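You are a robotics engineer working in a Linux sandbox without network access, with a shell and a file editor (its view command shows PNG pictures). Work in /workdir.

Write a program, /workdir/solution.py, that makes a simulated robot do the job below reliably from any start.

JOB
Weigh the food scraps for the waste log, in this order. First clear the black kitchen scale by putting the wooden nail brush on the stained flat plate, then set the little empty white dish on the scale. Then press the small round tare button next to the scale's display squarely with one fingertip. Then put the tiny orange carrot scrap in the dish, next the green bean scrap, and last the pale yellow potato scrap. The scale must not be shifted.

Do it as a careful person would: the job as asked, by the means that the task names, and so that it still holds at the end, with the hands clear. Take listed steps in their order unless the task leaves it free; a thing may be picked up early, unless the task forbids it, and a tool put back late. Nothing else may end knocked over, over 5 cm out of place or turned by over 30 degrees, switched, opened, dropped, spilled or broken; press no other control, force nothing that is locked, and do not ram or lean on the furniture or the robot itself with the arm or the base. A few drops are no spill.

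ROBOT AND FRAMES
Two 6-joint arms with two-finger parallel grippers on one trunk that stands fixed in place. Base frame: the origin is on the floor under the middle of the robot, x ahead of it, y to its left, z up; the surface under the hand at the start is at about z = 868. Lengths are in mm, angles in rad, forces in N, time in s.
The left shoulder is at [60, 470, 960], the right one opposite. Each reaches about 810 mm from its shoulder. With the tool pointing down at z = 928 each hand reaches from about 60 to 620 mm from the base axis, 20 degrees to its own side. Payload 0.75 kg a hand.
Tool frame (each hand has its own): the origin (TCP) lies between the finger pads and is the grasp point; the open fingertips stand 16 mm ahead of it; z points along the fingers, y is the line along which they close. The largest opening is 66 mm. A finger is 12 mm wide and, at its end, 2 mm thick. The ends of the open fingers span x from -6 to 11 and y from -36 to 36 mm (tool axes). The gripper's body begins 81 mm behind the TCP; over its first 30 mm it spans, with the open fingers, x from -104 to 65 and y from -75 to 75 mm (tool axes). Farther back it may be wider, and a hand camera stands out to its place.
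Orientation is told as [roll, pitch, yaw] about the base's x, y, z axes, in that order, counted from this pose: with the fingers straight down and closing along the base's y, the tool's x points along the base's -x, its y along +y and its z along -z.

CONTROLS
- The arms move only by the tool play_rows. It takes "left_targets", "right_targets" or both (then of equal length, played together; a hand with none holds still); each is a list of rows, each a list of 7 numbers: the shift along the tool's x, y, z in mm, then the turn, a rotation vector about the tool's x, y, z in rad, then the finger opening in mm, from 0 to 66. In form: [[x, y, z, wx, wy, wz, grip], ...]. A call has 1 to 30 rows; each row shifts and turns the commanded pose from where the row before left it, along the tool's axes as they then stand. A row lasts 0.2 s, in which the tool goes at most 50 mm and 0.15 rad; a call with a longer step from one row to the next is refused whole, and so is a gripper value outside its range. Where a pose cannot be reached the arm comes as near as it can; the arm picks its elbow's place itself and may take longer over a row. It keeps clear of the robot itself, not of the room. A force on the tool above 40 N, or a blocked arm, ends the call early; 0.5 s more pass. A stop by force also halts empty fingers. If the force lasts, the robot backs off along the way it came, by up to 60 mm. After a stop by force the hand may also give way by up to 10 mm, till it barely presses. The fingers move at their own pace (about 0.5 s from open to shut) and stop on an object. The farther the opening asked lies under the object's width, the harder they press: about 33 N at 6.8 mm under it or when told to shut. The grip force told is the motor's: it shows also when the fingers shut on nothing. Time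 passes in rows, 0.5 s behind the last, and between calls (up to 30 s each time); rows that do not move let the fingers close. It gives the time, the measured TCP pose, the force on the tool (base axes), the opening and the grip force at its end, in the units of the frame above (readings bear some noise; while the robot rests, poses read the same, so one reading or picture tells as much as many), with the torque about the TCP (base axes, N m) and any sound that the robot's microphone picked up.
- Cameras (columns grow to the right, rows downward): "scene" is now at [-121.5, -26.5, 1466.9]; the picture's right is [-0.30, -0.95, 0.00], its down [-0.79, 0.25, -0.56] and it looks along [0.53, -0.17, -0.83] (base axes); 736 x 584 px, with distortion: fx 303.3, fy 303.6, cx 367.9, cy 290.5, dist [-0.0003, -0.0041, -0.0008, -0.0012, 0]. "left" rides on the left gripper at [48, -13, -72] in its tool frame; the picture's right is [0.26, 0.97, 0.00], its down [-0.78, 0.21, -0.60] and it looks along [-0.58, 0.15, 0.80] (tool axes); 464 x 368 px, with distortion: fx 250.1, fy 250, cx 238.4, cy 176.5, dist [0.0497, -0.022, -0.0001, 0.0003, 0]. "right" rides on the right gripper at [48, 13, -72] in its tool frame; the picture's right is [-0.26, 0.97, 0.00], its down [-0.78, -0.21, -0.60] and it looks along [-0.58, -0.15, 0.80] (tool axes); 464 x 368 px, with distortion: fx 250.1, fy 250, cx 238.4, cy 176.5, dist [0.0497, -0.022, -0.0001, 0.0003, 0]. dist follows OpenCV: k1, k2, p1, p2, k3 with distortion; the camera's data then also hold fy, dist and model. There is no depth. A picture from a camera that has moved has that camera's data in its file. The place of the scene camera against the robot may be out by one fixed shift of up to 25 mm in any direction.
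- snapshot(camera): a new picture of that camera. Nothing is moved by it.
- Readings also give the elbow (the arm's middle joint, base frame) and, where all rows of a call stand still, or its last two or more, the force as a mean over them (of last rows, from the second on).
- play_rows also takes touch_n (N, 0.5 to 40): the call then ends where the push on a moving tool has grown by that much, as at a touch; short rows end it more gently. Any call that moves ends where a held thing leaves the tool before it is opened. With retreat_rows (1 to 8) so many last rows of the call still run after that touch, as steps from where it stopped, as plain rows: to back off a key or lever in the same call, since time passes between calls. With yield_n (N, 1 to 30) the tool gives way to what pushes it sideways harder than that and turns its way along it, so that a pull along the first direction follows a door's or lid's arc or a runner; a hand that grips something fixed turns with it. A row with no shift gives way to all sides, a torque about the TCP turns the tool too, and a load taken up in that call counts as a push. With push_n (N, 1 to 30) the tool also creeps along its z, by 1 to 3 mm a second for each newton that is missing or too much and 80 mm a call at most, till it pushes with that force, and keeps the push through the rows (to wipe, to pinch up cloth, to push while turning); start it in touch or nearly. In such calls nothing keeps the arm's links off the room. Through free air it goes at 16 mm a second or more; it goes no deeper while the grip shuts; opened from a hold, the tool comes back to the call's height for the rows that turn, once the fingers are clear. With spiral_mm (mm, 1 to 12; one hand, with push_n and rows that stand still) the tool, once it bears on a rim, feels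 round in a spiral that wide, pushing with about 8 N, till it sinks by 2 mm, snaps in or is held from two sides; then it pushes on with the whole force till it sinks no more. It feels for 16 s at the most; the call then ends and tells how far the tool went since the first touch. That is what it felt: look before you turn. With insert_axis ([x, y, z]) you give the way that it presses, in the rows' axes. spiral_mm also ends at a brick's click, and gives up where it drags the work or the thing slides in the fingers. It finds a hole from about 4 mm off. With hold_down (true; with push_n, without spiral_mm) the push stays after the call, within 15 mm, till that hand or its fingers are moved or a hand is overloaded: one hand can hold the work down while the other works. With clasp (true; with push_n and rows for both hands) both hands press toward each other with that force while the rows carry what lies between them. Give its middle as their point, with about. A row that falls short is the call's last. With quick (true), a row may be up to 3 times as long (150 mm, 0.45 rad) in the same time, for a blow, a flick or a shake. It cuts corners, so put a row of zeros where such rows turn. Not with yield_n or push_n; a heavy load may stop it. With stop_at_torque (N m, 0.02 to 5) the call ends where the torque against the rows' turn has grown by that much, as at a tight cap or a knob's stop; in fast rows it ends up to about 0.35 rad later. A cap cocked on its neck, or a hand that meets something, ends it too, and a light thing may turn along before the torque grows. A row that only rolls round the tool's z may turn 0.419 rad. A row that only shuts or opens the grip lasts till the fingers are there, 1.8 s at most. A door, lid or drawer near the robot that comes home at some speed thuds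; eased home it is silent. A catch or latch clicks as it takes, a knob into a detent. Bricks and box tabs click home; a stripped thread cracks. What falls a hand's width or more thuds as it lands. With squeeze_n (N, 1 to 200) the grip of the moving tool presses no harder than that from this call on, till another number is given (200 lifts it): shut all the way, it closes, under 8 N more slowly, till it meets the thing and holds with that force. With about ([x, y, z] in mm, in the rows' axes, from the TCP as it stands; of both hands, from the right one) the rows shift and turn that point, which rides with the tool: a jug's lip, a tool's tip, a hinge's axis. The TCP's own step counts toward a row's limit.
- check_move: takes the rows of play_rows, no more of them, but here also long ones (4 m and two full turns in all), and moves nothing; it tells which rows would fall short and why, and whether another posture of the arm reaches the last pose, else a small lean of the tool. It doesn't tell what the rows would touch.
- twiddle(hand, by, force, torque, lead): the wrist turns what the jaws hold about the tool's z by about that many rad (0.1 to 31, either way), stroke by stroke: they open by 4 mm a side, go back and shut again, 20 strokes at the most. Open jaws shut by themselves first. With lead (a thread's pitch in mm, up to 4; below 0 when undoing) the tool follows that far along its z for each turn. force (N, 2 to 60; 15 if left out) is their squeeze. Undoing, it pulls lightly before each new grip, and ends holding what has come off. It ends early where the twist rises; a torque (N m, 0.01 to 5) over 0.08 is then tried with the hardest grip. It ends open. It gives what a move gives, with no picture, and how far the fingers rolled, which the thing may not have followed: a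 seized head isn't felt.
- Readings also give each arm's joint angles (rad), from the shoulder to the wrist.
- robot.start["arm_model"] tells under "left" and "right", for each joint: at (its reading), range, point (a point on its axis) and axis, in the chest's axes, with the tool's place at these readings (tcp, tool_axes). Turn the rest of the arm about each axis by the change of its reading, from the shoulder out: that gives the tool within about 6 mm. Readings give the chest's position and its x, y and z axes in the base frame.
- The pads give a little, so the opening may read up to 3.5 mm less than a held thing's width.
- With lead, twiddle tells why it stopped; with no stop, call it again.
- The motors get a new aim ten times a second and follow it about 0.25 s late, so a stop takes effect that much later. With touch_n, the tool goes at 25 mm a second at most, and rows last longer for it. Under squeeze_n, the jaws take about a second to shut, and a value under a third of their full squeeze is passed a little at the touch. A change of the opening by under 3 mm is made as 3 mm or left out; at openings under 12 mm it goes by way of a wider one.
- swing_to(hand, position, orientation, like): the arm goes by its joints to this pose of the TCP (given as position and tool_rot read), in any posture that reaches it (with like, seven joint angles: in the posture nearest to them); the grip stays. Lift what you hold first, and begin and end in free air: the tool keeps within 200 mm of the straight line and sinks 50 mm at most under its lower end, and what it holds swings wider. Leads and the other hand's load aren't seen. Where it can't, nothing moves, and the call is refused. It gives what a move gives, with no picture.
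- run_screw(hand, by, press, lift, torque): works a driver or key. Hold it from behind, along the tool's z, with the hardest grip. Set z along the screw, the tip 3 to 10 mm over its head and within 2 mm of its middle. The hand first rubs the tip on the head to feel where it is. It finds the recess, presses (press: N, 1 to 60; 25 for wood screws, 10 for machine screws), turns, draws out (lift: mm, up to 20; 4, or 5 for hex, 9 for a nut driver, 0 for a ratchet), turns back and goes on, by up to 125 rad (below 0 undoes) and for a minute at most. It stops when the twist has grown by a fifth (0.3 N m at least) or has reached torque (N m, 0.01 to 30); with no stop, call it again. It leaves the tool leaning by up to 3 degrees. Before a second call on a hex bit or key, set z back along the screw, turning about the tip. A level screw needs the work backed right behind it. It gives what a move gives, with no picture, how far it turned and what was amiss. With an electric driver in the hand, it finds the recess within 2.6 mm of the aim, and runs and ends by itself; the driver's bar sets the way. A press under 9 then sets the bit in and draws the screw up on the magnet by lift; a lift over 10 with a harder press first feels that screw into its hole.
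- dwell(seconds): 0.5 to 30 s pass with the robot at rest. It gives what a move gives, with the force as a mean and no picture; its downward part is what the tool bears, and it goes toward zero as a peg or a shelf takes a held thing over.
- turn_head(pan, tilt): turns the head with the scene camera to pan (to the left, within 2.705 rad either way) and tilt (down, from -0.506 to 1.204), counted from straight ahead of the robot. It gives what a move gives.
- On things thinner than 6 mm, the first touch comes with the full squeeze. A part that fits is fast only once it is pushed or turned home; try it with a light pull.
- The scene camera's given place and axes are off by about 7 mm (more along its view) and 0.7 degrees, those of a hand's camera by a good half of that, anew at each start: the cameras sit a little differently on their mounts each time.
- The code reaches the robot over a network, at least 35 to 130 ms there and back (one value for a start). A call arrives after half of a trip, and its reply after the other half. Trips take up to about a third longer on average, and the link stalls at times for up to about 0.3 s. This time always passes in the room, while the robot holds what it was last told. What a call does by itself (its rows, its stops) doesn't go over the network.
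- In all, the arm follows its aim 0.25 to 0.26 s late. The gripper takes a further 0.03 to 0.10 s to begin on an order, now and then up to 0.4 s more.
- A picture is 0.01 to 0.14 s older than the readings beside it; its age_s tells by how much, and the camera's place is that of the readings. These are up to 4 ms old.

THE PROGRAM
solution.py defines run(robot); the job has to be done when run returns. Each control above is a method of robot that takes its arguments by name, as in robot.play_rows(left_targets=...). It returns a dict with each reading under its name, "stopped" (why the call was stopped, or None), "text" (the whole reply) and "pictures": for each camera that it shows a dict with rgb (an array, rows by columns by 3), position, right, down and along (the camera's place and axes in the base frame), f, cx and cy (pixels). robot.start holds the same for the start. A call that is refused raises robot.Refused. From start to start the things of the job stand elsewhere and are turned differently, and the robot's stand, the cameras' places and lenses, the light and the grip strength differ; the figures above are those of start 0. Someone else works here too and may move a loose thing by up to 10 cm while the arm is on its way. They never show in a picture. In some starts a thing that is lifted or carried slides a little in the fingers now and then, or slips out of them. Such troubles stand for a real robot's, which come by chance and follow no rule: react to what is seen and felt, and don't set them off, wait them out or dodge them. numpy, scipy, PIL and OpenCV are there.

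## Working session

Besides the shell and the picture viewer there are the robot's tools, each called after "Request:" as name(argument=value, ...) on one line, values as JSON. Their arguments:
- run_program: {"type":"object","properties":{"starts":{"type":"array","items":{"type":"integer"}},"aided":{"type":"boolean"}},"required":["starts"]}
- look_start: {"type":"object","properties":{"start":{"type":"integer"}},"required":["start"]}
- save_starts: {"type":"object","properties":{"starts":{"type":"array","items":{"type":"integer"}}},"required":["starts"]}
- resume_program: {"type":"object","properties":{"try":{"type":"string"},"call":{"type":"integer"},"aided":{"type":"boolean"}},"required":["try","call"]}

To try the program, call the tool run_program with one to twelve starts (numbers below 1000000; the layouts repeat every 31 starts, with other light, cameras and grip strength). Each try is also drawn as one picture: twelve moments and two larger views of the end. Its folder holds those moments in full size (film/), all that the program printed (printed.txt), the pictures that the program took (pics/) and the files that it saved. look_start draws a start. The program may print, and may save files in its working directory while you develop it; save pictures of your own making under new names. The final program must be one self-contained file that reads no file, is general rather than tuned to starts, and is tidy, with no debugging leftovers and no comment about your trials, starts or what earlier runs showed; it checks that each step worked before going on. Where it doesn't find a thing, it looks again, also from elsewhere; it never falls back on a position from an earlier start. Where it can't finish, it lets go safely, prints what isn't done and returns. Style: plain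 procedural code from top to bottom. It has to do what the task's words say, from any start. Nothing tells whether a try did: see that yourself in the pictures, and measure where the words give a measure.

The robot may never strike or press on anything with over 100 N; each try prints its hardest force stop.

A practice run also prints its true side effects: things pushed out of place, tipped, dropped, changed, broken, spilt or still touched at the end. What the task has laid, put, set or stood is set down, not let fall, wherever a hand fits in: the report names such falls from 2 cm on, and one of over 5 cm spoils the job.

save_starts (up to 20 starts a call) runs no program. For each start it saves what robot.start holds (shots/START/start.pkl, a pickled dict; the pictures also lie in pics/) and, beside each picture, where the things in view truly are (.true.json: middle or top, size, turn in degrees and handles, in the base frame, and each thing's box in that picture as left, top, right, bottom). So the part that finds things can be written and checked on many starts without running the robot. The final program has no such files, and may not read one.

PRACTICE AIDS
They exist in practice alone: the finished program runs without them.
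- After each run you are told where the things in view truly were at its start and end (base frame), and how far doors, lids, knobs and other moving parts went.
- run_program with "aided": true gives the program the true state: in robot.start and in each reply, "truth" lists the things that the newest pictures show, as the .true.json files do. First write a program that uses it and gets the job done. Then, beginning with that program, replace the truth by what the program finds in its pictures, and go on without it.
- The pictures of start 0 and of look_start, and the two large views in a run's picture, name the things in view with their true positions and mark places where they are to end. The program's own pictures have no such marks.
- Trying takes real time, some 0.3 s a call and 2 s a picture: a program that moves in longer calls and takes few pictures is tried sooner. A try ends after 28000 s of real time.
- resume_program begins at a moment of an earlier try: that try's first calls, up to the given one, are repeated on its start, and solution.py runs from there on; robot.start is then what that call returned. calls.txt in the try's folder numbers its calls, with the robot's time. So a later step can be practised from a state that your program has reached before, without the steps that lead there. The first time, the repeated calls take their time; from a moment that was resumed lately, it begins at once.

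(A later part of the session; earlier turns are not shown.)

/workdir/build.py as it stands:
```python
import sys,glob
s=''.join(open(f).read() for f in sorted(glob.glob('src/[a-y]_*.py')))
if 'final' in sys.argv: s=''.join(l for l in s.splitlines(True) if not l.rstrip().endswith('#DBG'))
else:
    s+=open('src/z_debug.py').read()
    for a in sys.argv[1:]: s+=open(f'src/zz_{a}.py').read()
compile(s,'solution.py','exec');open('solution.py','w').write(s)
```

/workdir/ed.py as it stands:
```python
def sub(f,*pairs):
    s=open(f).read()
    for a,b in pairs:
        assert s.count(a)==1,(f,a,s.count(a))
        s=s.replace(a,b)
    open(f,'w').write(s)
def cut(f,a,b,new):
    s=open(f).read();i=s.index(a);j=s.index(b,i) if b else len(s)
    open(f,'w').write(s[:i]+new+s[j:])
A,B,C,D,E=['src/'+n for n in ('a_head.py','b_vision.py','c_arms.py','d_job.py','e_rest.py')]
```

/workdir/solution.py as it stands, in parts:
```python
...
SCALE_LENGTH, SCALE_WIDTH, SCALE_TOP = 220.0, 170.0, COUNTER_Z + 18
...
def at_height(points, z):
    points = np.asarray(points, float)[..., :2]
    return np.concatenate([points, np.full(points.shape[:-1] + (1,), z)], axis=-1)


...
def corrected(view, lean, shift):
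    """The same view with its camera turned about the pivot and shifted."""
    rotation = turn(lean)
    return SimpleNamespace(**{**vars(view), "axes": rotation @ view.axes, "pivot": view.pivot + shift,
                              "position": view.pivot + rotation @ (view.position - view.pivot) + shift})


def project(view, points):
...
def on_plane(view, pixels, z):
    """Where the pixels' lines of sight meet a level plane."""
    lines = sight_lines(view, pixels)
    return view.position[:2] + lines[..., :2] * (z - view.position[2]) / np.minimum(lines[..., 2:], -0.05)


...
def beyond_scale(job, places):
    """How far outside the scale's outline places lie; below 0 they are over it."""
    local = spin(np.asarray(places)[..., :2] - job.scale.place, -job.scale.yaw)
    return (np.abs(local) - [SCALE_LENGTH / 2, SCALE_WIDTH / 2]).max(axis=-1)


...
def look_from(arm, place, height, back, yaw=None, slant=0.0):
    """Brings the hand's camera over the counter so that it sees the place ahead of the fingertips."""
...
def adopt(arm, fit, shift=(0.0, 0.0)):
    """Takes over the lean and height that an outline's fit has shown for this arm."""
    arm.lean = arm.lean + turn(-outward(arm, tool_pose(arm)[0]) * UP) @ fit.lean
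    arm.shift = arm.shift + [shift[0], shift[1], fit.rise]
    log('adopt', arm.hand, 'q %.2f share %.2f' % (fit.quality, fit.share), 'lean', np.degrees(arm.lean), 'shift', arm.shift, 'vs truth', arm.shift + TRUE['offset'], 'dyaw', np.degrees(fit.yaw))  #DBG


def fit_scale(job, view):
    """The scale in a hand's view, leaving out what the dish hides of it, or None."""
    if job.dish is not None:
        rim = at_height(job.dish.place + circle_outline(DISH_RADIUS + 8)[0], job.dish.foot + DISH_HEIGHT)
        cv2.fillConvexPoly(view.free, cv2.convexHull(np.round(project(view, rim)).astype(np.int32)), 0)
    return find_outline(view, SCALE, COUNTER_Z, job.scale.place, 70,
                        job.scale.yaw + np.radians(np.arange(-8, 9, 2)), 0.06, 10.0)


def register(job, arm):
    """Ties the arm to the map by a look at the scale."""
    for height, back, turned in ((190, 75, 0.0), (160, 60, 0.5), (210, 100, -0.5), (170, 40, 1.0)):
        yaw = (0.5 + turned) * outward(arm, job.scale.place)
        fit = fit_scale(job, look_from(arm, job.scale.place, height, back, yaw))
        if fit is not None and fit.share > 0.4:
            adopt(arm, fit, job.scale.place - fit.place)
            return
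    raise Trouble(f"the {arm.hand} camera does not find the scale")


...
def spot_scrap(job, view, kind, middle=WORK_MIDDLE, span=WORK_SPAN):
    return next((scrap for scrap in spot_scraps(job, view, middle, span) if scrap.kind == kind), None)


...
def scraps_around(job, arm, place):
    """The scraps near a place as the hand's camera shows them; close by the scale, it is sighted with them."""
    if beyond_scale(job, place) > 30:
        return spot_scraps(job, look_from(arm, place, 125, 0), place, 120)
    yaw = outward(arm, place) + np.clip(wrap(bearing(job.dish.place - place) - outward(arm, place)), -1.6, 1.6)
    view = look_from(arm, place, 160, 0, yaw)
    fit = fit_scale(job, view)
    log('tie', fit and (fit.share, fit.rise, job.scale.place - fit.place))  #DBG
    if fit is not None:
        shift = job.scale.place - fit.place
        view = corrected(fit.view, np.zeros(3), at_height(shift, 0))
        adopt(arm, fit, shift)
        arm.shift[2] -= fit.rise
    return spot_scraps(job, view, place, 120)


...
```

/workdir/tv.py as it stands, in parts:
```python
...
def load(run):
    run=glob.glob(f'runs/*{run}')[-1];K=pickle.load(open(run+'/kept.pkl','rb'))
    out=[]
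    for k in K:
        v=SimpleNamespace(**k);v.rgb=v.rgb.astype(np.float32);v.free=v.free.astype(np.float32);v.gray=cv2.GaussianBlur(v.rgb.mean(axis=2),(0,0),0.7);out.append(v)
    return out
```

Request:
run_program(starts=[9,10,22,19,1,13], aided=true)

```text
start 9: the program ran to its end; ended at 783 s after 597 calls; force stops 0; side effects: none; picture: runs/024_start9/film.png
truly, at the start (base frame, mm): nail brush middle [368.0, 64.0, 903.0], turned -94.0 degrees; used plate middle [600.0, 80.0, 878.0], turned -90.0 degrees; tablet dish middle [421.0, 315.0, 883.0], turned 40.0 degrees; kitchen scale pan top [368.0, 64.0, 886.0], turned -94.0 degrees; kitchen scale tare button middle [261.0, 16.0, 887.0], slid to -0.0 (shut 0.0, open 2.0); carrot scrap middle [483.0, -119.0, 871.0], turned 106.0 degrees; bean scrap middle [456.0, -164.0, 871.0], turned 71.0 degrees; potato scrap middle [419.0, -181.0, 871.0], turned 155.0 degrees; kitchen scale middle [350.0, 65.0, 877.0], turned -94.0 degrees; dial middle [340.0, -200.0, 916.0], turned to 0.0 degrees (shut 0.0, open 355.0); kitchen timer middle [340.0, -200.0, 885.0], turned -90.0 degrees; top bench drawer unit drawer middle [518.0, 200.0, 744.0], slid to 0.0 (shut 0.0, open 475.0)
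truly, at the end (base frame, mm): nail brush middle [608.0, 89.0, 891.0], turned -36.0 degrees; used plate middle [600.0, 80.0, 878.0], turned -90.0 degrees; tablet dish middle [376.0, 75.0, 901.0], turned 9.0 degrees; kitchen scale pan top [368.0, 64.0, 886.0], turned -93.0 degrees; kitchen scale tare button middle [261.0, 15.0, 887.0], slid to -0.0 (shut 0.0, open 2.0); carrot scrap middle [397.0, 76.0, 897.0], turned 50.0 degrees; bean scrap middle [375.0, 66.0, 897.0], turned 72.0 degrees; potato scrap middle [366.0, 91.0, 897.0], turned -49.0 degrees; kitchen scale middle [350.0, 65.0, 877.0], turned -93.0 degrees; dial middle [340.0, -200.0, 916.0], turned to 0.0 degrees (shut 0.0, open 355.0); kitchen timer middle [340.0, -200.0, 885.0], turned -90.0 degrees
truly, parts that move: kitchen scale tare button slides from 0 (shut) to 2 (open) mm: -0 at the start, -0 to 2.1 on the way, -0 at the end; dial turns from 0 (shut) to 355 (open) degrees: 0 at the start, 0 to 0 on the way, 0 at the end; top bench drawer unit drawer slides from 0 (shut) to 475 (open) mm: 0 at the start, 0 to 0 on the way, 0 at the end; second bench drawer unit drawer slides from 0 (shut) to 475 (open) mm: 0 at the start, 0 to 0 on the way, 0 at the end; red stop button slides from 0 (shut) to 4 (open) mm: -0 at the start, -0 to -0 on the way, -0 at the end; green wash button slides from 0 (shut) to 4 (open) mm: -0 at the start, -0 to -0 on the way, -0 at the end; belt switch turns from 0 (shut) to 50 (open) degrees: 0 at the start, 0 to 0 on the way, 0 at the end; left bench cupboard door turns from 0 (shut) to 108 (open) degrees: 0 at the start, 0 to 0 on the way, 0 at the end
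Done: the brush is on the plate, the scale is tared and the three scraps are in the dish.

start 10: the program ran to its end; ended at 640 s after 432 calls; force stops 0; side effects: none; picture: runs/024_start10/film.png
truly, at the start (base frame, mm): nail brush middle [348.0, 22.0, 903.0], turned -90.0 degrees; used plate middle [605.0, 40.0, 878.0], turned 102.0 degrees; tablet dish middle [381.0, 270.0, 883.0], turned 101.0 degrees; kitchen scale pan top [348.0, 22.0, 886.0], turned -90.0 degrees; kitchen scale tare button middle [244.0, -33.0, 887.0], slid to -0.0 (shut 0.0, open 2.0); carrot scrap middle [446.0, -157.0, 871.0], turned -57.0 degrees; bean scrap middle [299.0, -170.0, 871.0], turned 119.0 degrees; kitchen scale middle [330.0, 22.0, 877.0], turned -90.0 degrees; dial middle [290.0, -258.0, 916.0], turned to 0.0 degrees (shut 0.0, open 355.0); kitchen timer middle [290.0, -258.0, 885.0], turned -90.0 degrees; top bench drawer unit drawer middle [468.0, 150.0, 744.0], slid to 0.0 (shut 0.0, open 475.0)
truly, at the end (base frame, mm): nail brush middle [605.0, 39.0, 891.0], turned -40.0 degrees; used plate middle [605.0, 40.0, 878.0], turned 102.0 degrees; tablet dish middle [360.0, 34.0, 901.0], turned 66.0 degrees; kitchen scale pan top [348.0, 22.0, 886.0], turned -90.0 degrees; kitchen scale tare button middle [244.0, -33.0, 887.0], slid to -0.0 (shut 0.0, open 2.0); carrot scrap middle [381.0, 38.0, 897.0], turned -127.0 degrees; bean scrap middle [353.0, 24.0, 897.0], turned 58.0 degrees; potato scrap middle [354.0, 57.0, 897.0], turned -100.0 degrees; kitchen scale middle [330.0, 22.0, 877.0], turned -90.0 degrees; dial middle [290.0, -258.0, 916.0], turned to 0.0 degrees (shut 0.0, open 355.0); kitchen timer middle [290.0, -258.0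, 885.0], turned -90.0 degrees
truly, parts that move: kitchen scale tare button slides from 0 (shut) to 2 (open) mm: -0 at the start, -0 to 2 on the way, -0 at the end; dial turns from 0 (shut) to 355 (open) degrees: 0 at the start, 0 to 0 on the way, 0 at the end; top bench drawer unit drawer slides from 0 (shut) to 475 (open) mm: 0 at the start, 0 to 0 on the way, 0 at the end; second bench drawer unit drawer slides from 0 (shut) to 475 (open) mm: 0 at the start, 0 to 0 on the way, 0 at the end; green wash button slides from 0 (shut) to 4 (open) mm: -0 at the start, -0 to -0 on the way, -0 at the end; red stop button slides from 0 (shut) to 4 (open) mm: -0 at the start, -0 to -0 on the way, -0 at the end; belt switch turns from 0 (shut) to 50 (open) degrees: 0 at the start, 0 to 0 on the way, 0 at the end; main switch turns from 0 (shut) to 90 (open) degrees: 0 at the start, 0 to 0 on the way, 0 at the end
Done: the brush is on the plate, the scale is tared and the three scraps are in the dish.

start 22: the program ran to its end; ended at 628 s after 430 calls; force stops 0; side effects: potato scrap was let fall 3 cm into its place; picture: runs/024_start22/film.png
truly, at the start (base frame, mm): nail brush middle [380.0, 16.0, 903.0], turned -95.0 degrees; used plate middle [600.0, -9.0, 878.0], turned -90.0 degrees; tablet dish middle [422.0, 218.0, 883.0], turned -149.0 degrees; kitchen scale pan top [380.0, 16.0, 886.0], turned -95.0 degrees; kitchen scale tare button middle [272.0, -31.0, 887.0], slid to -0.0 (shut 0.0, open 2.0); carrot scrap middle [285.0, -198.0, 871.0], turned -67.0 degrees; bean scrap middle [427.0, -280.0, 871.0], turned -160.0 degrees; potato scrap middle [392.0, -244.0, 871.0], turned 59.0 degrees; kitchen scale middle [362.0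, 17.0, 877.0], turned -95.0 degrees; dial middle [340.0, -289.0, 916.0], turned to 0.0 degrees (shut 0.0, open 355.0); kitchen timer middle [340.0, -289.0, 885.0], turned -90.0 degrees; top bench drawer unit drawer middle [518.0, 150.0, 744.0], slid to 0.0 (shut 0.0, open 475.0)
truly, at the end (base frame, mm): nail brush middle [594.0, -8.0, 891.0], turned -138.0 degrees; used plate middle [600.0, -9.0, 878.0], turned -90.0 degrees; tablet dish middle [383.0, 22.0, 901.0], turned -161.0 degrees; kitchen scale pan top [380.0, 16.0, 886.0], turned -95.0 degrees; kitchen scale tare button middle [272.0, -31.0, 887.0], slid to -0.0 (shut 0.0, open 2.0); carrot scrap middle [404.0, 38.0, 897.0], turned 158.0 degrees; bean scrap middle [386.0, 22.0, 897.0], turned 176.0 degrees; potato scrap middle [406.0, -2.0, 897.0], turned 175.0 degrees; kitchen scale middle [362.0, 17.0, 877.0], turned -95.0 degrees; dial middle [340.0, -289.0, 916.0], turned to 0.0 degrees (shut 0.0, open 355.0); kitchen timer middle [340.0, -289.0, 885.0], turned -90.0 degrees
truly, parts that move: kitchen scale tare button slides from 0 (shut) to 2 (open) mm: -0 at the start, -0 to 2 on the way, -0 at the end; dial turns from 0 (shut) to 355 (open) degrees: 0 at the start, 0 to 0 on the way, 0 at the end; top bench drawer unit drawer slides from 0 (shut) to 475 (open) mm: 0 at the start, 0 to 0 on the way, 0 at the end; second bench drawer unit drawer slides from 0 (shut) to 475 (open) mm: 0 at the start, 0 to 0 on the way, 0 at the end; red stop button slides from 0 (shut) to 4 (open) mm: -0 at the start, -0 to -0 on the way, -0 at the end; green wash button slides from 0 (shut) to 4 (open) mm: -0 at the start, -0 to -0 on the way, -0 at the end; left bench cupboard door turns from 0 (shut) to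 108 (open) degrees: 0 at the start, 0 to 0 on the way, 0 at the end
Done: the brush is on the plate, the scale is tared and the three scraps are in the dish.

start 19: the program ran to its end; ended at 845 s after 583 calls; force stops 0; side effects: none; picture: runs/024_start19/film.png
truly, at the start (base frame, mm): nail brush middle [348.0, 35.0, 903.0], turned -90.0 degrees; used plate middle [628.0, 92.0, 878.0], turned -127.0 degrees; tablet dish middle [354.0, 329.0, 883.0], turned -114.0 degrees; kitchen scale pan top [348.0, 35.0, 886.0], turned -90.0 degrees; kitchen scale tare button middle [244.0, -20.0, 887.0], slid to -0.0 (shut 0.0, open 2.0); carrot scrap middle [244.0, -174.0, 871.0], turned -27.0 degrees; bean scrap middle [380.0, -213.0, 871.0], turned -59.0 degrees; potato scrap middle [451.0, -308.0, 871.0], turned -49.0 degrees; kitchen scale middle [330.0, 35.0, 877.0], turned -90.0 degrees; dial middle [290.0, -245.0, 916.0], turned to 0.0 degrees (shut 0.0, open 355.0); kitchen timer middle [290.0, -245.0, 885.0], turned -90.0 degrees; top bench drawer unit drawer middle [468.0, 300.0, 744.0], slid to 0.0 (shut 0.0, open 475.0)
truly, at the end (base frame, mm): nail brush middle [633.0, 99.0, 891.0], turned -35.0 degrees; used plate middle [628.0, 92.0, 878.0], turned -127.0 degrees; tablet dish middle [351.0, 56.0, 901.0], turned -126.0 degrees; kitchen scale pan top [348.0, 35.0, 886.0], turned -90.0 degrees; kitchen scale tare button middle [244.0, -20.0, 887.0], slid to -0.0 (shut 0.0, open 2.0); carrot scrap middle [383.0, 34.0, 897.0], turned -154.0 degrees; bean scrap middle [348.0, 53.0, 897.0], turned 60.0 degrees; potato scrap middle [344.0, 84.0, 897.0], turned -135.0 degrees; kitchen scale middle [330.0, 35.0, 877.0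], turned -90.0 degrees; dial middle [290.0, -245.0, 916.0], turned to 0.0 degrees (shut 0.0, open 355.0); kitchen timer middle [290.0, -245.0, 885.0], turned -90.0 degrees
truly, parts that move: kitchen scale tare button slides from 0 (shut) to 2 (open) mm: -0 at the start, -0 to 2 on the way, -0 at the end; dial turns from 0 (shut) to 355 (open) degrees: 0 at the start, 0 to 0 on the way, 0 at the end; top bench drawer unit drawer slides from 0 (shut) to 475 (open) mm: 0 at the start, 0 to 0 on the way, 0 at the end; second bench drawer unit drawer slides from 0 (shut) to 475 (open) mm: 0 at the start, 0 to 0 on the way, 0 at the end; red stop button slides from 0 (shut) to 4 (open) mm: -0 at the start, -0 to -0 on the way, -0 at the end; green wash button slides from 0 (shut) to 4 (open) mm: -0 at the start, -0 to -0 on the way, -0 at the end; belt switch turns from 0 (shut) to 50 (open) degrees: 0 at the start, 0 to 0 on the way, 0 at the end; left bench cupboard door turns from 0 (shut) to 108 (open) degrees: 0 at the start, 0 to 0 on the way, 0 at the end
Done: the brush is on the plate, the scale is tared and the three scraps are in the dish.

start 1: the program ran to its end; ended at 744 s after 565 calls; force stops 0; side effects: none; picture: runs/024_start1/film.png
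truly, at the start (base frame, mm): nail brush middle [371.0, -10.0, 903.0], turned -76.0 degrees; used plate middle [600.0, -25.0, 878.0], turned -90.0 degrees; tablet dish middle [412.0, 202.0, 883.0], turned -105.0 degrees; kitchen scale pan top [371.0, -10.0, 886.0], turned -76.0 degrees; kitchen scale tare button middle [284.0, -88.0, 887.0], slid to -0.0 (shut 0.0, open 2.0); carrot scrap middle [515.0, -175.0, 871.0], turned 65.0 degrees; bean scrap middle [327.0, -230.0, 871.0], turned 87.0 degrees; potato scrap middle [479.0, -245.0, 871.0], turned -125.0 degrees; kitchen scale middle [354.0, -14.0, 877.0], turned -76.0 degrees; dial middle [340.0, -305.0, 916.0], turned to 0.0 degrees (shut 0.0, open 355.0); kitchen timer middle [340.0, -305.0, 885.0], turned -90.0 degrees; top bench drawer unit drawer middle [518.0, 100.0, 744.0], slid to 0.0 (shut 0.0, open 475.0)
truly, at the end (base frame, mm): nail brush middle [600.0, -19.0, 891.0], turned -138.0 degrees; used plate middle [600.0, -25.0, 878.0], turned -90.0 degrees; tablet dish middle [354.0, 7.0, 901.0], turned -132.0 degrees; kitchen scale pan top [372.0, -9.0, 886.0], turned -76.0 degrees; kitchen scale tare button middle [284.0, -88.0, 887.0], slid to -0.0 (shut 0.0, open 2.0); carrot scrap middle [343.0, 19.0, 897.0], turned -11.0 degrees; bean scrap middle [371.0, 9.0, 897.0], turned 152.0 degrees; potato scrap middle [356.0, 35.0, 897.0], turned 150.0 degrees; kitchen scale middle [354.0, -14.0, 877.0], turned -76.0 degrees; dial middle [340.0, -305.0, 916.0], turned to 0.0 degrees (shut 0.0, open 355.0); kitchen timer middle [340.0, -305.0, 885.0], turned -90.0 degrees
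truly, parts that move: kitchen scale tare button slides from 0 (shut) to 2 (open) mm: -0 at the start, -0 to 2 on the way, -0 at the end; dial turns from 0 (shut) to 355 (open) degrees: 0 at the start, 0 to 0 on the way, 0 at the end; top bench drawer unit drawer slides from 0 (shut) to 475 (open) mm: 0 at the start, 0 to 0 on the way, 0 at the end; second bench drawer unit drawer slides from 0 (shut) to 475 (open) mm: 0 at the start, 0 to 0 on the way, 0 at the end; red stop button slides from 0 (shut) to 4 (open) mm: -0 at the start, -0 to -0 on the way, -0 at the end; green wash button slides from 0 (shut) to 4 (open) mm: -0 at the start, -0 to -0 on the way, -0 at the end; belt switch turns from 0 (shut) to 50 (open) degrees: 0 at the start, 0 to 0 on the way, 0 at the end; left bench cupboard door turns from 0 (shut) to 108 (open) degrees: 0 at the start, 0 to 0 on the way, 0 at the end
Done: the brush is on the plate, the scale is tared and the three scraps are in the dish.

start 13: the program ran to its end; ended at 689 s after 502 calls; force stops 0; side effects: none; picture: runs/024_start13/film.png
truly, at the start (base frame, mm): nail brush middle [325.0, 40.0, 903.0], turned -75.0 degrees; used plate middle [550.0, 13.0, 878.0], turned -90.0 degrees; tablet dish middle [358.0, 265.0, 883.0], turned -144.0 degrees; kitchen scale pan top [325.0, 40.0, 886.0], turned -75.0 degrees; kitchen scale tare button middle [239.0, -40.0, 887.0], slid to -0.0 (shut 0.0, open 2.0); carrot scrap middle [451.0, -119.0, 871.0], turned -158.0 degrees; bean scrap middle [396.0, -167.0, 871.0], turned -36.0 degrees; potato scrap middle [365.0, -132.0, 871.0], turned -75.0 degrees; kitchen scale middle [308.0, 35.0, 877.0], turned -75.0 degrees; dial middle [290.0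, -267.0, 916.0], turned to 0.0 degrees (shut 0.0, open 355.0); kitchen timer middle [290.0, -267.0, 885.0], turned -90.0 degrees; top bench drawer unit drawer middle [468.0, 150.0, 744.0], slid to 0.0 (shut 0.0, open 475.0)
truly, at the end (base frame, mm): nail brush middle [542.0, 15.0, 891.0], turned -44.0 degrees; used plate middle [550.0, 13.0, 878.0], turned -90.0 degrees; tablet dish middle [317.0, 41.0, 901.0], turned -177.0 degrees; kitchen scale pan top [325.0, 40.0, 886.0], turned -75.0 degrees; kitchen scale tare button middle [239.0, -40.0, 887.0], slid to -0.0 (shut 0.0, open 2.0); carrot scrap middle [336.0, 42.0, 897.0], turned 161.0 degrees; bean scrap middle [305.0, 25.0, 897.0], turned -33.0 degrees; potato scrap middle [316.0, 59.0, 897.0], turned -25.0 degrees; kitchen scale middle [308.0, 35.0, 877.0], turned -75.0 degrees; dial middle [290.0, -267.0, 916.0], turned to 0.0 degrees (shut 0.0, open 355.0); kitchen timer middle [290.0, -267.0, 885.0], turned -90.0 degrees
truly, parts that move: kitchen scale tare button slides from 0 (shut) to 2 (open) mm: -0 at the start, -0 to 2 on the way, -0 at the end; dial turns from 0 (shut) to 355 (open) degrees: 0 at the start, 0 to 0 on the way, 0 at the end; top bench drawer unit drawer slides from 0 (shut) to 475 (open) mm: 0 at the start, 0 to 0 on the way, 0 at the end; second bench drawer unit drawer slides from 0 (shut) to 475 (open) mm: 0 at the start, 0 to 0 on the way, 0 at the end; red stop button slides from 0 (shut) to 4 (open) mm: -0 at the start, -0 to -0 on the way, -0 at the end; green wash button slides from 0 (shut) to 4 (open) mm: -0 at the start, -0 to -0 on the way, -0 at the end; belt switch turns from 0 (shut) to 50 (open) degrees: 0 at the start, 0 to 0 on the way, 0 at the end; left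 bench cupboard door turns from 0 (shut) to 108 (open) degrees: 0 at the start, 0 to 0 on the way, 0 at the end
Done: the brush is on the plate, the scale is tared and the three scraps are in the dish.
```

```bash
cd /workdir; python3 brief.py 024 | cut -c1-2200 | sed 's/.*text [0-9.]* | //'; grep -h "nearby" runs/024*/log.txt | cut -c1-200 | head -50
```

```text
SP r sl0./10. room 39.22 | zf -2.42 | off [ 0.5 -1.6] [ 0.1 -1.9] | pinch 9.50 | INJECT carrot 76.63 | tie (0.37 -16.37 [ 0.5 -5.2]) | SP r sl28./10. room 8.74 | zf -5.64 | off [7.1 2.8] [4.8 3.6] | zf -0.21 | off [ 0.6 -1.3] [-2.5 -0.8] | pinch 16.40 | SP r sl0./10. room 17.74 | zf 6.85 | off [ 5.9 -0.9] [ 3.3 -3. ] | zf -0.15 | off [ 0.6 -0.2] [-1.9 -2.5] | pinch 4.90 | INJECT bean 90.48 | tie (0.51 -1.85 [-4.1 3.6]) | SP r sl0./10. room 5.47 | zf -0.48 | off [-0.5 4.1] [0.4 3.8] | zf -0.62 | off [-0. -1.1] [ 0.4 -1. ] | pinch 16.00 | SP r sl0./0. room 41.32 | zf 0.99 | off [ 2.2 -1.1] [ 1.7 -1.4] | pinch 9.70 | INJECT potato 84.86 | uncover right 123.73 16.94 23.43 | tie (0.50 5.22 [-20.3 2. ]) | SP r sl0./20. room 10.45 | zf -2.69 | off [-1.7 2.4] [-0.1 4.5] | zf -0.04 | off [ 1.2 -0.2] [3.6 1.4] | pinch 16.40

SP r sl0./20. room 52.13 | zf -5.04 | off [-3. -0.7] [-3.6 -0.5] | zf -0.00 | off [-0.5 1. ] [-0.8 1. ] | pinch 9.20 | #153 SLIP z939.5 | INJECT carrot 82.48 | SP r sl0./20. room 45.00 | zf 0.17 | off [1.2 0.5] [0.8 1.1] | pinch 10.00 | SP r sl0./10. room 9.05 | zf -0.20 | off [ 0.7 -0.6] [ 0. -0.1] | pinch 9.20 | INJECT bean 89.49 | uncover right 79.52 16.13 23.89 | tie (0.39 2.88 [-1.6 5.4]) | SP r sl0./10. room 11.49 | zf 0.50 | off [-0.2 -1.3] [-0.4 -0.7] | pinch 8.60 | SP r sl-10./20. room 15.51 | zf -2.20 | off [ 0.9 -0.3] [ 0.5 -0.3] | pinch 16.00 | INJECT potato 89.48 | tie (0.53 5.27 [6.8 4.7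]) | SP r sl-20./20. room 5.49 | zf 4.19 | off [ 1.9 -0.7] [ 2. -0.] | pinch 0.00 | tie (0.60 2.33 [-1.8 -0. ]) | SP r sl0./20. room 11.00 | zf -1.49 | off [-0. -0.3] [ 0.1 -0.2] | pinch 9.60

SP r sl0./20. room 29.00 | zf -5.52 | off [-1.9 0.3] [-2.3 -0.2] | pinch 9.20 | INJECT carrot 88.95 | tie (0.62 2.59 [-3.4 0.5]) | SP r sl20./20. room 8.93 | zf 1.08 | off [11.8 -2.1] [10.9 -2.3] | zf 0.10 | off [-0.6 1.5] [-0.8 1.3] | pinch 16.20 | SP r sl0./10. room 17.68 | zf -1.28 | off [ 0.8 -0. ] [0.7 0.4] | pinch 8.90 | INJECT bean 76.05 | uncover left 118.05 12.81 23.61 | tie (0.54 4.60 [-1.9 -0.3]) | SP r sl35./10. room 6.88 | zf -1.61 | off [10.3 1.5] [10. 1.9] | zf 0.01 | off [-0.9 1.8] [-1.3 2.1] | pinch 15.80 | SP r sl0./20. room 45.43 | zf 1.81 | off [1.7 0.7] [1.9 1.4] | pinch 10.20 | INJECT potato 68.61 | uncover left 125.08 8.04 23.69 | tie (0.55 4.03 [0.8 0.5]) | SP r sl10./20. room 10.24 | zf 0.76 | off [2.4 2. ] [2.5 1.6] | zf 0.12 | off [-0.3 -0. ] [-0. -0.4] | pinch 16.20 | uncover left -69.78 24.84 24.88

SP r sl0./20. room 15.47 | zf -3.28 | off [-0.9 0.7] [-0.5 0.4] | pinch 9.40 | INJECT carrot 79.63 | uncover right 64.01 36.25 23.67 | tie (0.32 -0.48 [6.8 3.4]) | SP l sl-35./0. room 6.67 | zf -7.81 | off [ 0.7 -3.5] [ 0.8 -2.9] | pinch 16.10 | #223 SLIP z909.7 | uncover left -109.14 39.38 24.07 | SP r sl0./10. room 15.07 | zf -0.75 | off [ 1.6 -0.3] [1. 0.2] | pinch 9.10 | INJECT bean 82.38 | uncover right 111.75 10.50 23.37 | tie (0.54 3.41 [-3.6 1.6]) | SP r sl-10./10. room 10.41 | zf -0.26 | off [-0.2 1.4] [0.3 1.1] | pinch 8.40 | SP r sl0./20. room 72.25 | zf 0.02 | off [ 4.3 -1.1] [ 4.4 -1.2] | zf -0.10 | off [-1.5 -0.6] [-1.1 -0.5] | pinch 25.20 | SP r sl0./20. room 72.31 | zf 0.00 | off [2.4 0.4] [2.5 0.7] | zf 0.20 | off [ 1.3 -1.3] [ 1.6 -1.4] | pinch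 9.60 | INJECT potato 69.14 | tie (0.56 3.85 [-0.1 0.1]) | SP r sl42./20. room 8.26 | zf -2.12 | off [8.8 0.1] [6.6 0.5] | zf -0.01 | off [-4.4 -2.4] [-5.9 -2. ] | zf 0.04 | off [ 0.3 -1.9] [-2.5 -1.9] | pinch 4.80

SP r sl0./20. room 20.00 | zf -1.99 | off [-0.5 0.8] [-1.2 0.8] | pinch 10.20 | INJECT carrot 88.57 | uncover right 97.91 17.18 23.60 | tie (0.48 2.83 [-1.4 1.8]) | SP r sl-20./20. room 6.80 | zf -5.00 | off [ 0.2 -0.4] [ 0.2 -0.6] | pinch 16.10 | SP r sl-10./10. room 12.53 | zf 5.21 | off [ 0.5 -1.5] [ 0.2 -1.7] | pinch 9.00 | INJECT bean 78.07 | tie (0.48 -13.90 [ 0.8 -6.4]) | SP r sl-28./20. room 14.94 | zf -6.55 | off [ 1.1 -1.3] [ 2.1 -1.7] | pinch 15.20 | uncover left -75.46 23.39 24.30 | SP r sl-20./20. room 14.82 | zf 8.33 | off [-2.6 1.6] [-5.2 0.9] | zf 0.29 | off [ 1.2 -1.1] [-0.8 -2. ] | pinch 9.60 | INJECT potato 69.86

SP r sl10./28. room 18.23 | zf -3.12 | off [-3.8 -0.6] [-3.6 -0.2] | zf -0.11 | off [ 2.2 -0.2] [ 2.5 -0.1] | zf 0.12 | off [-2. 2.4] [-1.9 2.6] | pinch 9.00 | INJECT carrot 76.79 | tie (0.53 -16.71 [ 8.1 -6.8]) | SP r sl42./28. room 4.23 | zf 2.94 | off [22.6 3.1] [20.5 2.6] | zf 0.48 | off [-0.2 -1.6] [-4.7 -1.9] | pinch 9.20 | SP r sl0./20. room 11.07 | zf -5.23 | off [-3.7 2.6] [-4.7 2.5] | zf 0.30 | off [ 1.3 -0.1] [-0. -0.1] | pinch 9.80 | INJECT bean 72.18 | tie (0.52 -0.25 [-1.2 1.2]) | SP r sl42./20. room 0.15 | zf 2.30 | off [25.6 -0. ] [26.2 -0.7] | zf -0.01 | off [-2.8 2.2] [-4. 2.1] | zf -0.02 | off [ 1.6 -0. ] [-0.6 -0.4] | pinch 9.80 | SP r sl-28./28. room 11.20 | zf -4.69 | off [-0.2 -2.3] [ 0. -1.9] | pinch 10.40 | INJECT potato 71.02 | uncover left 115.87 23.73 23.44 | tie (0.34 -6.66 [4. 6.5]) | SP l sl10./0. room 5.85 | zf -6.46 | off [-2.9 -0.2] [-3.1 -0.6] | zf -0.25 | off [-0.9 -1.6] [-1.1 -2. ] | pinch 10.10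 | uncover left -86.93 36.62 24.39

0 #133 212s nearby [('carrot', 'e[3.1 1.2]', 61), ('potato', 'e[-0.   3.3]', 71)] 
0 #166 263s nearby [('carrot', 'e[ 1.1 -4.5]', 63)] 
0 #273 374s nearby [('bean', 'e[-4.9  6.5]', 78)] 
0 #331 447s nearby [('carrot', 'e[2.  0.9]', 157), ('bean', 'e[-3.3 -0.9]', -141)] 
0 #405 539s nearby [('potato', 'e[-2.9  1.7]', 54)] 
0 #457 625s nearby [('carrot', 'e[-2.2 -1.6]', 163), ('bean', 'e[-2.2 -1.1]', 153), ('potato', 'e[-5.4 -1.3]', -150)] 
0 #115 182s nearby [('carrot', 'e[ 1.  -3.9]', 123)] 
0 #163 250s nearby [('carrot', 'e[-0.6 -3.7]', 114)] 
0 #215 321s nearby [('bean', 'e[ 2.5 -5.7]', 118), ('potato', 'e[12.5  1.1]', 88)] 
0 #261 403s nearby [('carrot', 'e[-1.6  5.5]', 65), ('bean', 'e[5.4 0.9]', 84)] 
0 #314 467s nearby [('potato', 'e[ 1.1 -0.1]', 81)] 
0 #346 516s nearby [('carrot', 'e[-0.8  5.4]', 67), ('potato', 'e[5.8 4.4]', 144), ('bean', 'e[-0.   3.9]', 68)] 
0 #383 571s nearby [('carrot', 'e[-1.2  6.1]', 68), ('potato', 'e[5.7 5.3]', 118), ('bean', 'e[-1.1  3.1]', 67)] 
0 #107 168s nearby [('carrot', 'e[ 3.7 -0.3]', -162)] 
0 #136 214s nearby [('carrot', 'e[ 1.  -1.2]', 49)] 
0 #214 302s nearby [('bean', 'e[-0.2 -1.5]', 145), ('potato', 'e[-0.3 -1. ]', 104)] 
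0 #260 381s nearby [('carrot', 'e[0.2 0.8]', 165), ('bean', 'e[-0.6 -0.7]', 165)] 
0 #354 480s nearby [('potato', 'e[-1.9 -2.1]', 105)] 
0 #407 566s nearby [('carrot', 'e[0.7 1.1]', 162), ('bean', 'e[-0.7  1.5]', 146), ('potato', 'e[ 0.  -0.6]', -145)] 
0 #130 205s nearby [('carrot', 'e[ 1.6 -1.1]', 152)] 
0 #178 290s nearby [('carrot', 'e[3.2 0.2]', 126)] 
0 #249 405s nearby [('bean', 'e[ 3.4 -1.9]', 125), ('potato', 'e[3.4 0.2]', 134)] 
0 #296 491s nearby [('carrot', 'e[0.7 3.2]', -142), ('bean', 'e[1.6 1.7]', 139)] 
0 #360 575s nearby [('potato', 'e[1.  1.8]', 133)] 
0 #405 634s nearby [('potato', 'e[1.1 1.8]', 134)] 
0 #453 701s nearby [('carrot', 'e[0.1 3.5]', -139), ('potato', 'e[1.8 2.4]', 61), ('bean', 'e[-1.1  2.3]', 73)] 
0 #110 176s nearby [('carrot', 'e[-0.   3.6]', 108), ('potato', 'e[2.1 1.8]', -175)] 
0 #154 258s nearby [('carrot', 'e[-1.4 -0. ]', -146)] 
0 #220 347s nearby [('bean', 'e[0.  1.7]', -163), ('potato', 'e[6.1 3.2]', 83)] 
0 #257 402s nearby [('carrot', 'e[ 3.  -2.1]', 155), ('bean', 'e[ 1.9 -2.5]', 47)] 
0 #347 530s nearby [('potato', 'e[2.4 4.2]', 55)] 
0 #129 200s nearby [('carrot', 'e[-8.9  6.3]', 105), ('bean', 'e[-10.6   5.5]', 67)] 
0 #194 284s nearby [('carrot', 'e[ 0.9 -1.3]', 71)] 
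0 #290 387s nearby [('bean', 'e[-1.1  5.7]', 68), ('potato', 'e[0.  6.4]', 127)] 
0 #348 461s nearby [('bean', 'e[0.8 0.1]', 105)] 
0 #455 575s nearby [('potato', 'e[-4.5  2. ]', 152)] 
0 #514 668s nearby [('carrot', 'e[-2.3  1.7]', 56), ('bean', 'e[-2.2  0.9]', 72), ('potato', 'e[1.9 1.8]', 116)] 
```

```bash
cd /workdir && cat > /tmp/x.py <<'E'
from ed import *
sub(D, ('def fit_scale(job, view):', 'def fit_scale(job, view, lean_doubt, height_doubt):'),
('np.radians(np.arange(-8, 9, 2)), 0.06, 10.0)', 'np.radians(np.arange(-8, 9, 2)), lean_doubt, height_doubt)'),
('fit = fit_scale(job, look_from(arm, job.scale.place, height, back, yaw))', 'fit = fit_scale(job, look_from(arm, job.scale.place, height, back, yaw), 0.06, 10.0)'))
sub(E, ('fit = fit_scale(job, view)', 'fit = fit_scale(job, view, 0.025, 3.0)'),
('''        shift = job.scale.place - fit.place
        view = corrected(fit.view, np.zeros(3), at_height(shift, 0))
        adopt(arm, fit, shift)
        arm.shift[2] -= fit.rise
''', '''        pixel = project(view, at_height(place, SCALE_TOP))
        view = corrected(fit.view, np.zeros(3), at_height(job.scale.place - fit.place, 0))
        arm.shift = arm.shift + at_height(on_plane(view, pixel, SCALE_TOP) - place, 0)
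'''))
E
PYTHONPATH=.:$PYTHONPATH python3 /tmp/x.py && python3 build.py && cat > /tmp/t.py <<'E'
import pickle,glob,numpy as np,cv2
import solution as S
from types import SimpleNamespace as N
S.log=lambda *a,**k:None
for d in sorted(glob.glob('runs/024*')+glob.glob('runs/023*')):
    K=pickle.load(open(d+'/kept.pkl','rb'))
    for i,k in enumerate(K):
        if k['fn']!='scraps_around':continue
        T=k['truth'];off=k['offset'][:2]
        job=N(scale=N(place=np.array(T['kitchen scale']['centre'][:2])-off,yaw=np.radians(T['kitchen scale']['yaw']+90)),dish=N(place=np.array(T['tablet dish']['centre'][:2])-off,foot=886.),plate=N(place=np.array(T['used plate']['centre'][:2])-off))
        near=[n for n in T if n.endswith('scrap') and T[n]['centre'][2]<892 and S.beyond_scale(job,np.array(T[n]['centre'][:2])-off)<30]
        if not near or d.startswith('runs/023'):continue
        out=[]
        for dl,dh in((.06,10),(.025,3),(.015,2)):
            v=N(**k);v.rgb=k['rgb'].astype(np.float32);v.free=k['free'].astype(np.float32);v.gray=cv2.GaussianBlur(v.rgb.mean(2),(0,0),.7)
            f=S.fit_scale(job,v,dl,dh)
            if f is None: out.append('None');continue
            w=S.corrected(f.view,np.zeros(3),S.at_height(job.scale.place-f.place,0))
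            s=S.spot_scrap(job,w,near[0].split()[0])
            out.append('%.2f r%5.1f l%s e%s'%(f.share,f.rise,np.degrees(f.lean[:2]).round(1),s and (s.place+off-T[near[0]]['centre'][:2]).round(1)))
        print(d[9:],i,' | '.join(out))
E
PYTHONPATH=. python3 /tmp/t.py
```

```text
Traceback (most recent call last):
  File "/tmp/t.py", line 1, in <module>
    import pickle,glob,numpy as np,cv2
ModuleNotFoundError: No module named 'cv2'
```

```bash
cd /workdir && PYTHONPATH=.:$PYTHONPATH python3 /tmp/t.py
```

```text
start1 41 0.39 r-16.4 l[3.5 1.2] e[ 1.  -4.4] | 0.36 r -2.0 l[ 0.4 -1.1] e[-1.4 -3.1] | 0.36 r -1.6 l[ 0.2 -1.1] e[-1.4 -3.1]
start1 66 0.50 r -0.1 l[-3.7 -1.2] e[-3.7 -1.1] | 0.50 r -1.7 l[-3.4 -1. ] e[-3.4 -0.9] | 0.49 r -3.0 l[-3.1 -0.9] e[-3.1 -0.7]
start1 94 0.50 r  5.1 l[-2.  -4.9] e[-5.2 -1.3] | 0.49 r -0.3 l[0.  1.5] e[-1.5 -1.5] | 0.49 r -0.2 l[-0.   1.4] e[-1.5 -1.5]
start10 63 0.40 r  2.8 l[ 0.  -1.2] e[5.4 0.9] | 0.40 r  3.0 l[ 0.1 -0.8] e[5.8 1. ] | 0.40 r  3.1 l[ 0.1 -0.5] e[6.1 1. ]
start10 83 0.53 r  5.3 l[-0.8  1.5] e[5.8 4.4] | 0.53 r  5.2 l[-0.7  1.5] e[5.8 4.4] | 0.53 r  5.1 l[-0.7  1.4] e[5.8 4.4]
start10 90 0.60 r  2.3 l[ 0.3 -0.5] e[5.7 5.3] | 0.60 r  2.3 l[ 0.2 -0.5] e[5.8 5.3] | 0.60 r  2.1 l[ 0.3 -0.4] e[5.8 5.3]
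start13 36 0.62 r  2.6 l[-0.8  0. ] e[ 1.  -1.2] | 0.62 r  2.3 l[-0.8  0.1] e[ 1.1 -1.3] | 0.62 r  2.2 l[-0.7  0.1] e[ 1.1 -1.3]
start13 63 0.55 r  4.6 l[-0.1 -0.7] e[-0.6 -0.7] | 0.55 r  4.5 l[-0.1 -0.7] e[-0.5 -0.7] | 0.54 r  4.5 l[-0.1 -0.6] e[-0.5 -0.7]
start13 90 0.54 r  4.1 l[-0.1  0.2] e[-0.  -0.7] | 0.54 r  4.0 l[-0.1  0.3] e[ 0.  -0.7] | 0.54 r  3.9 l[-0.   0.3] e[ 0.1 -0.7]
start19 46 0.32 r -0.6 l[-0.6  0.6] e[3.1 0.2] | 0.32 r -0.8 l[-0.4  0.5] e[3.  0.1] | 0.31 r -0.9 l[-0.2  0.5] e[3. 0.]
start19 74 0.54 r  3.4 l[ 0.  -0.8] e[1.6 1.7] | 0.55 r  3.5 l[-0.  -0.8] e[1.6 1.7] | 0.54 r  3.2 l[ 0.  -0.7] e[1.7 1.7]
start19 106 0.56 r  3.9 l[-0.1 -0.1] e[1.7 2.4] | 0.56 r  3.7 l[-0.1 -0. ] e[1.8 2.3] | 0.56 r  3.6 l[-0.1  0. ] e[1.8 2.3]
start22 41 0.48 r  2.7 l[-0.8 -0. ] e[-1.3 -0.1] | 0.48 r  2.0 l[-0.6  0.1] e[-1.1 -0.2] | 0.48 r  1.4 l[-0.4  0.1] e[-0.9 -0.2]
start22 60 0.48 r-13.9 l[ 4.3 -0.2] e[ 1.9 -2.5] | 0.48 r  0.1 l[ 0.8 -0.2] e[ 0.6 -0.3] | 0.48 r  0.6 l[ 0.7 -0.2] e[ 0.6 -0.2]
start9 49 0.52 r -4.4 l[1.2 0.6] e[ 0.4 -0.1] | 0.52 r -1.1 l[-2.8 -2.4] e[1.  7.7] | 0.52 r  0.1 l[0.4 0.5] e[0.2 0.4]
start9 74 0.54 r -0.4 l[-2.7  0.2] e[0.8 0.1] | 0.54 r -1.4 l[-2.5  0.3] e[ 0.9 -0.1] | 0.54 r -2.0 l[-2.4  0.3] e[ 0.9 -0.2]
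start9 105 0.35 r -6.7 l[-0.5 -0. ] e[1.9 1.8] | 0.35 r -6.6 l[-0.5 -0.1] e[1.9 1.8] | 0.35 r -6.7 l[-0.5 -0. ] e[1.9 1.8]
```

```bash
cd /workdir && sed -i 's/fit_scale(job, view, 0.025, 3.0)/fit_scale(job, view, 0.015, 2.0)/' src/e_rest.py && python3 build.py
```

```text
(no output)
```

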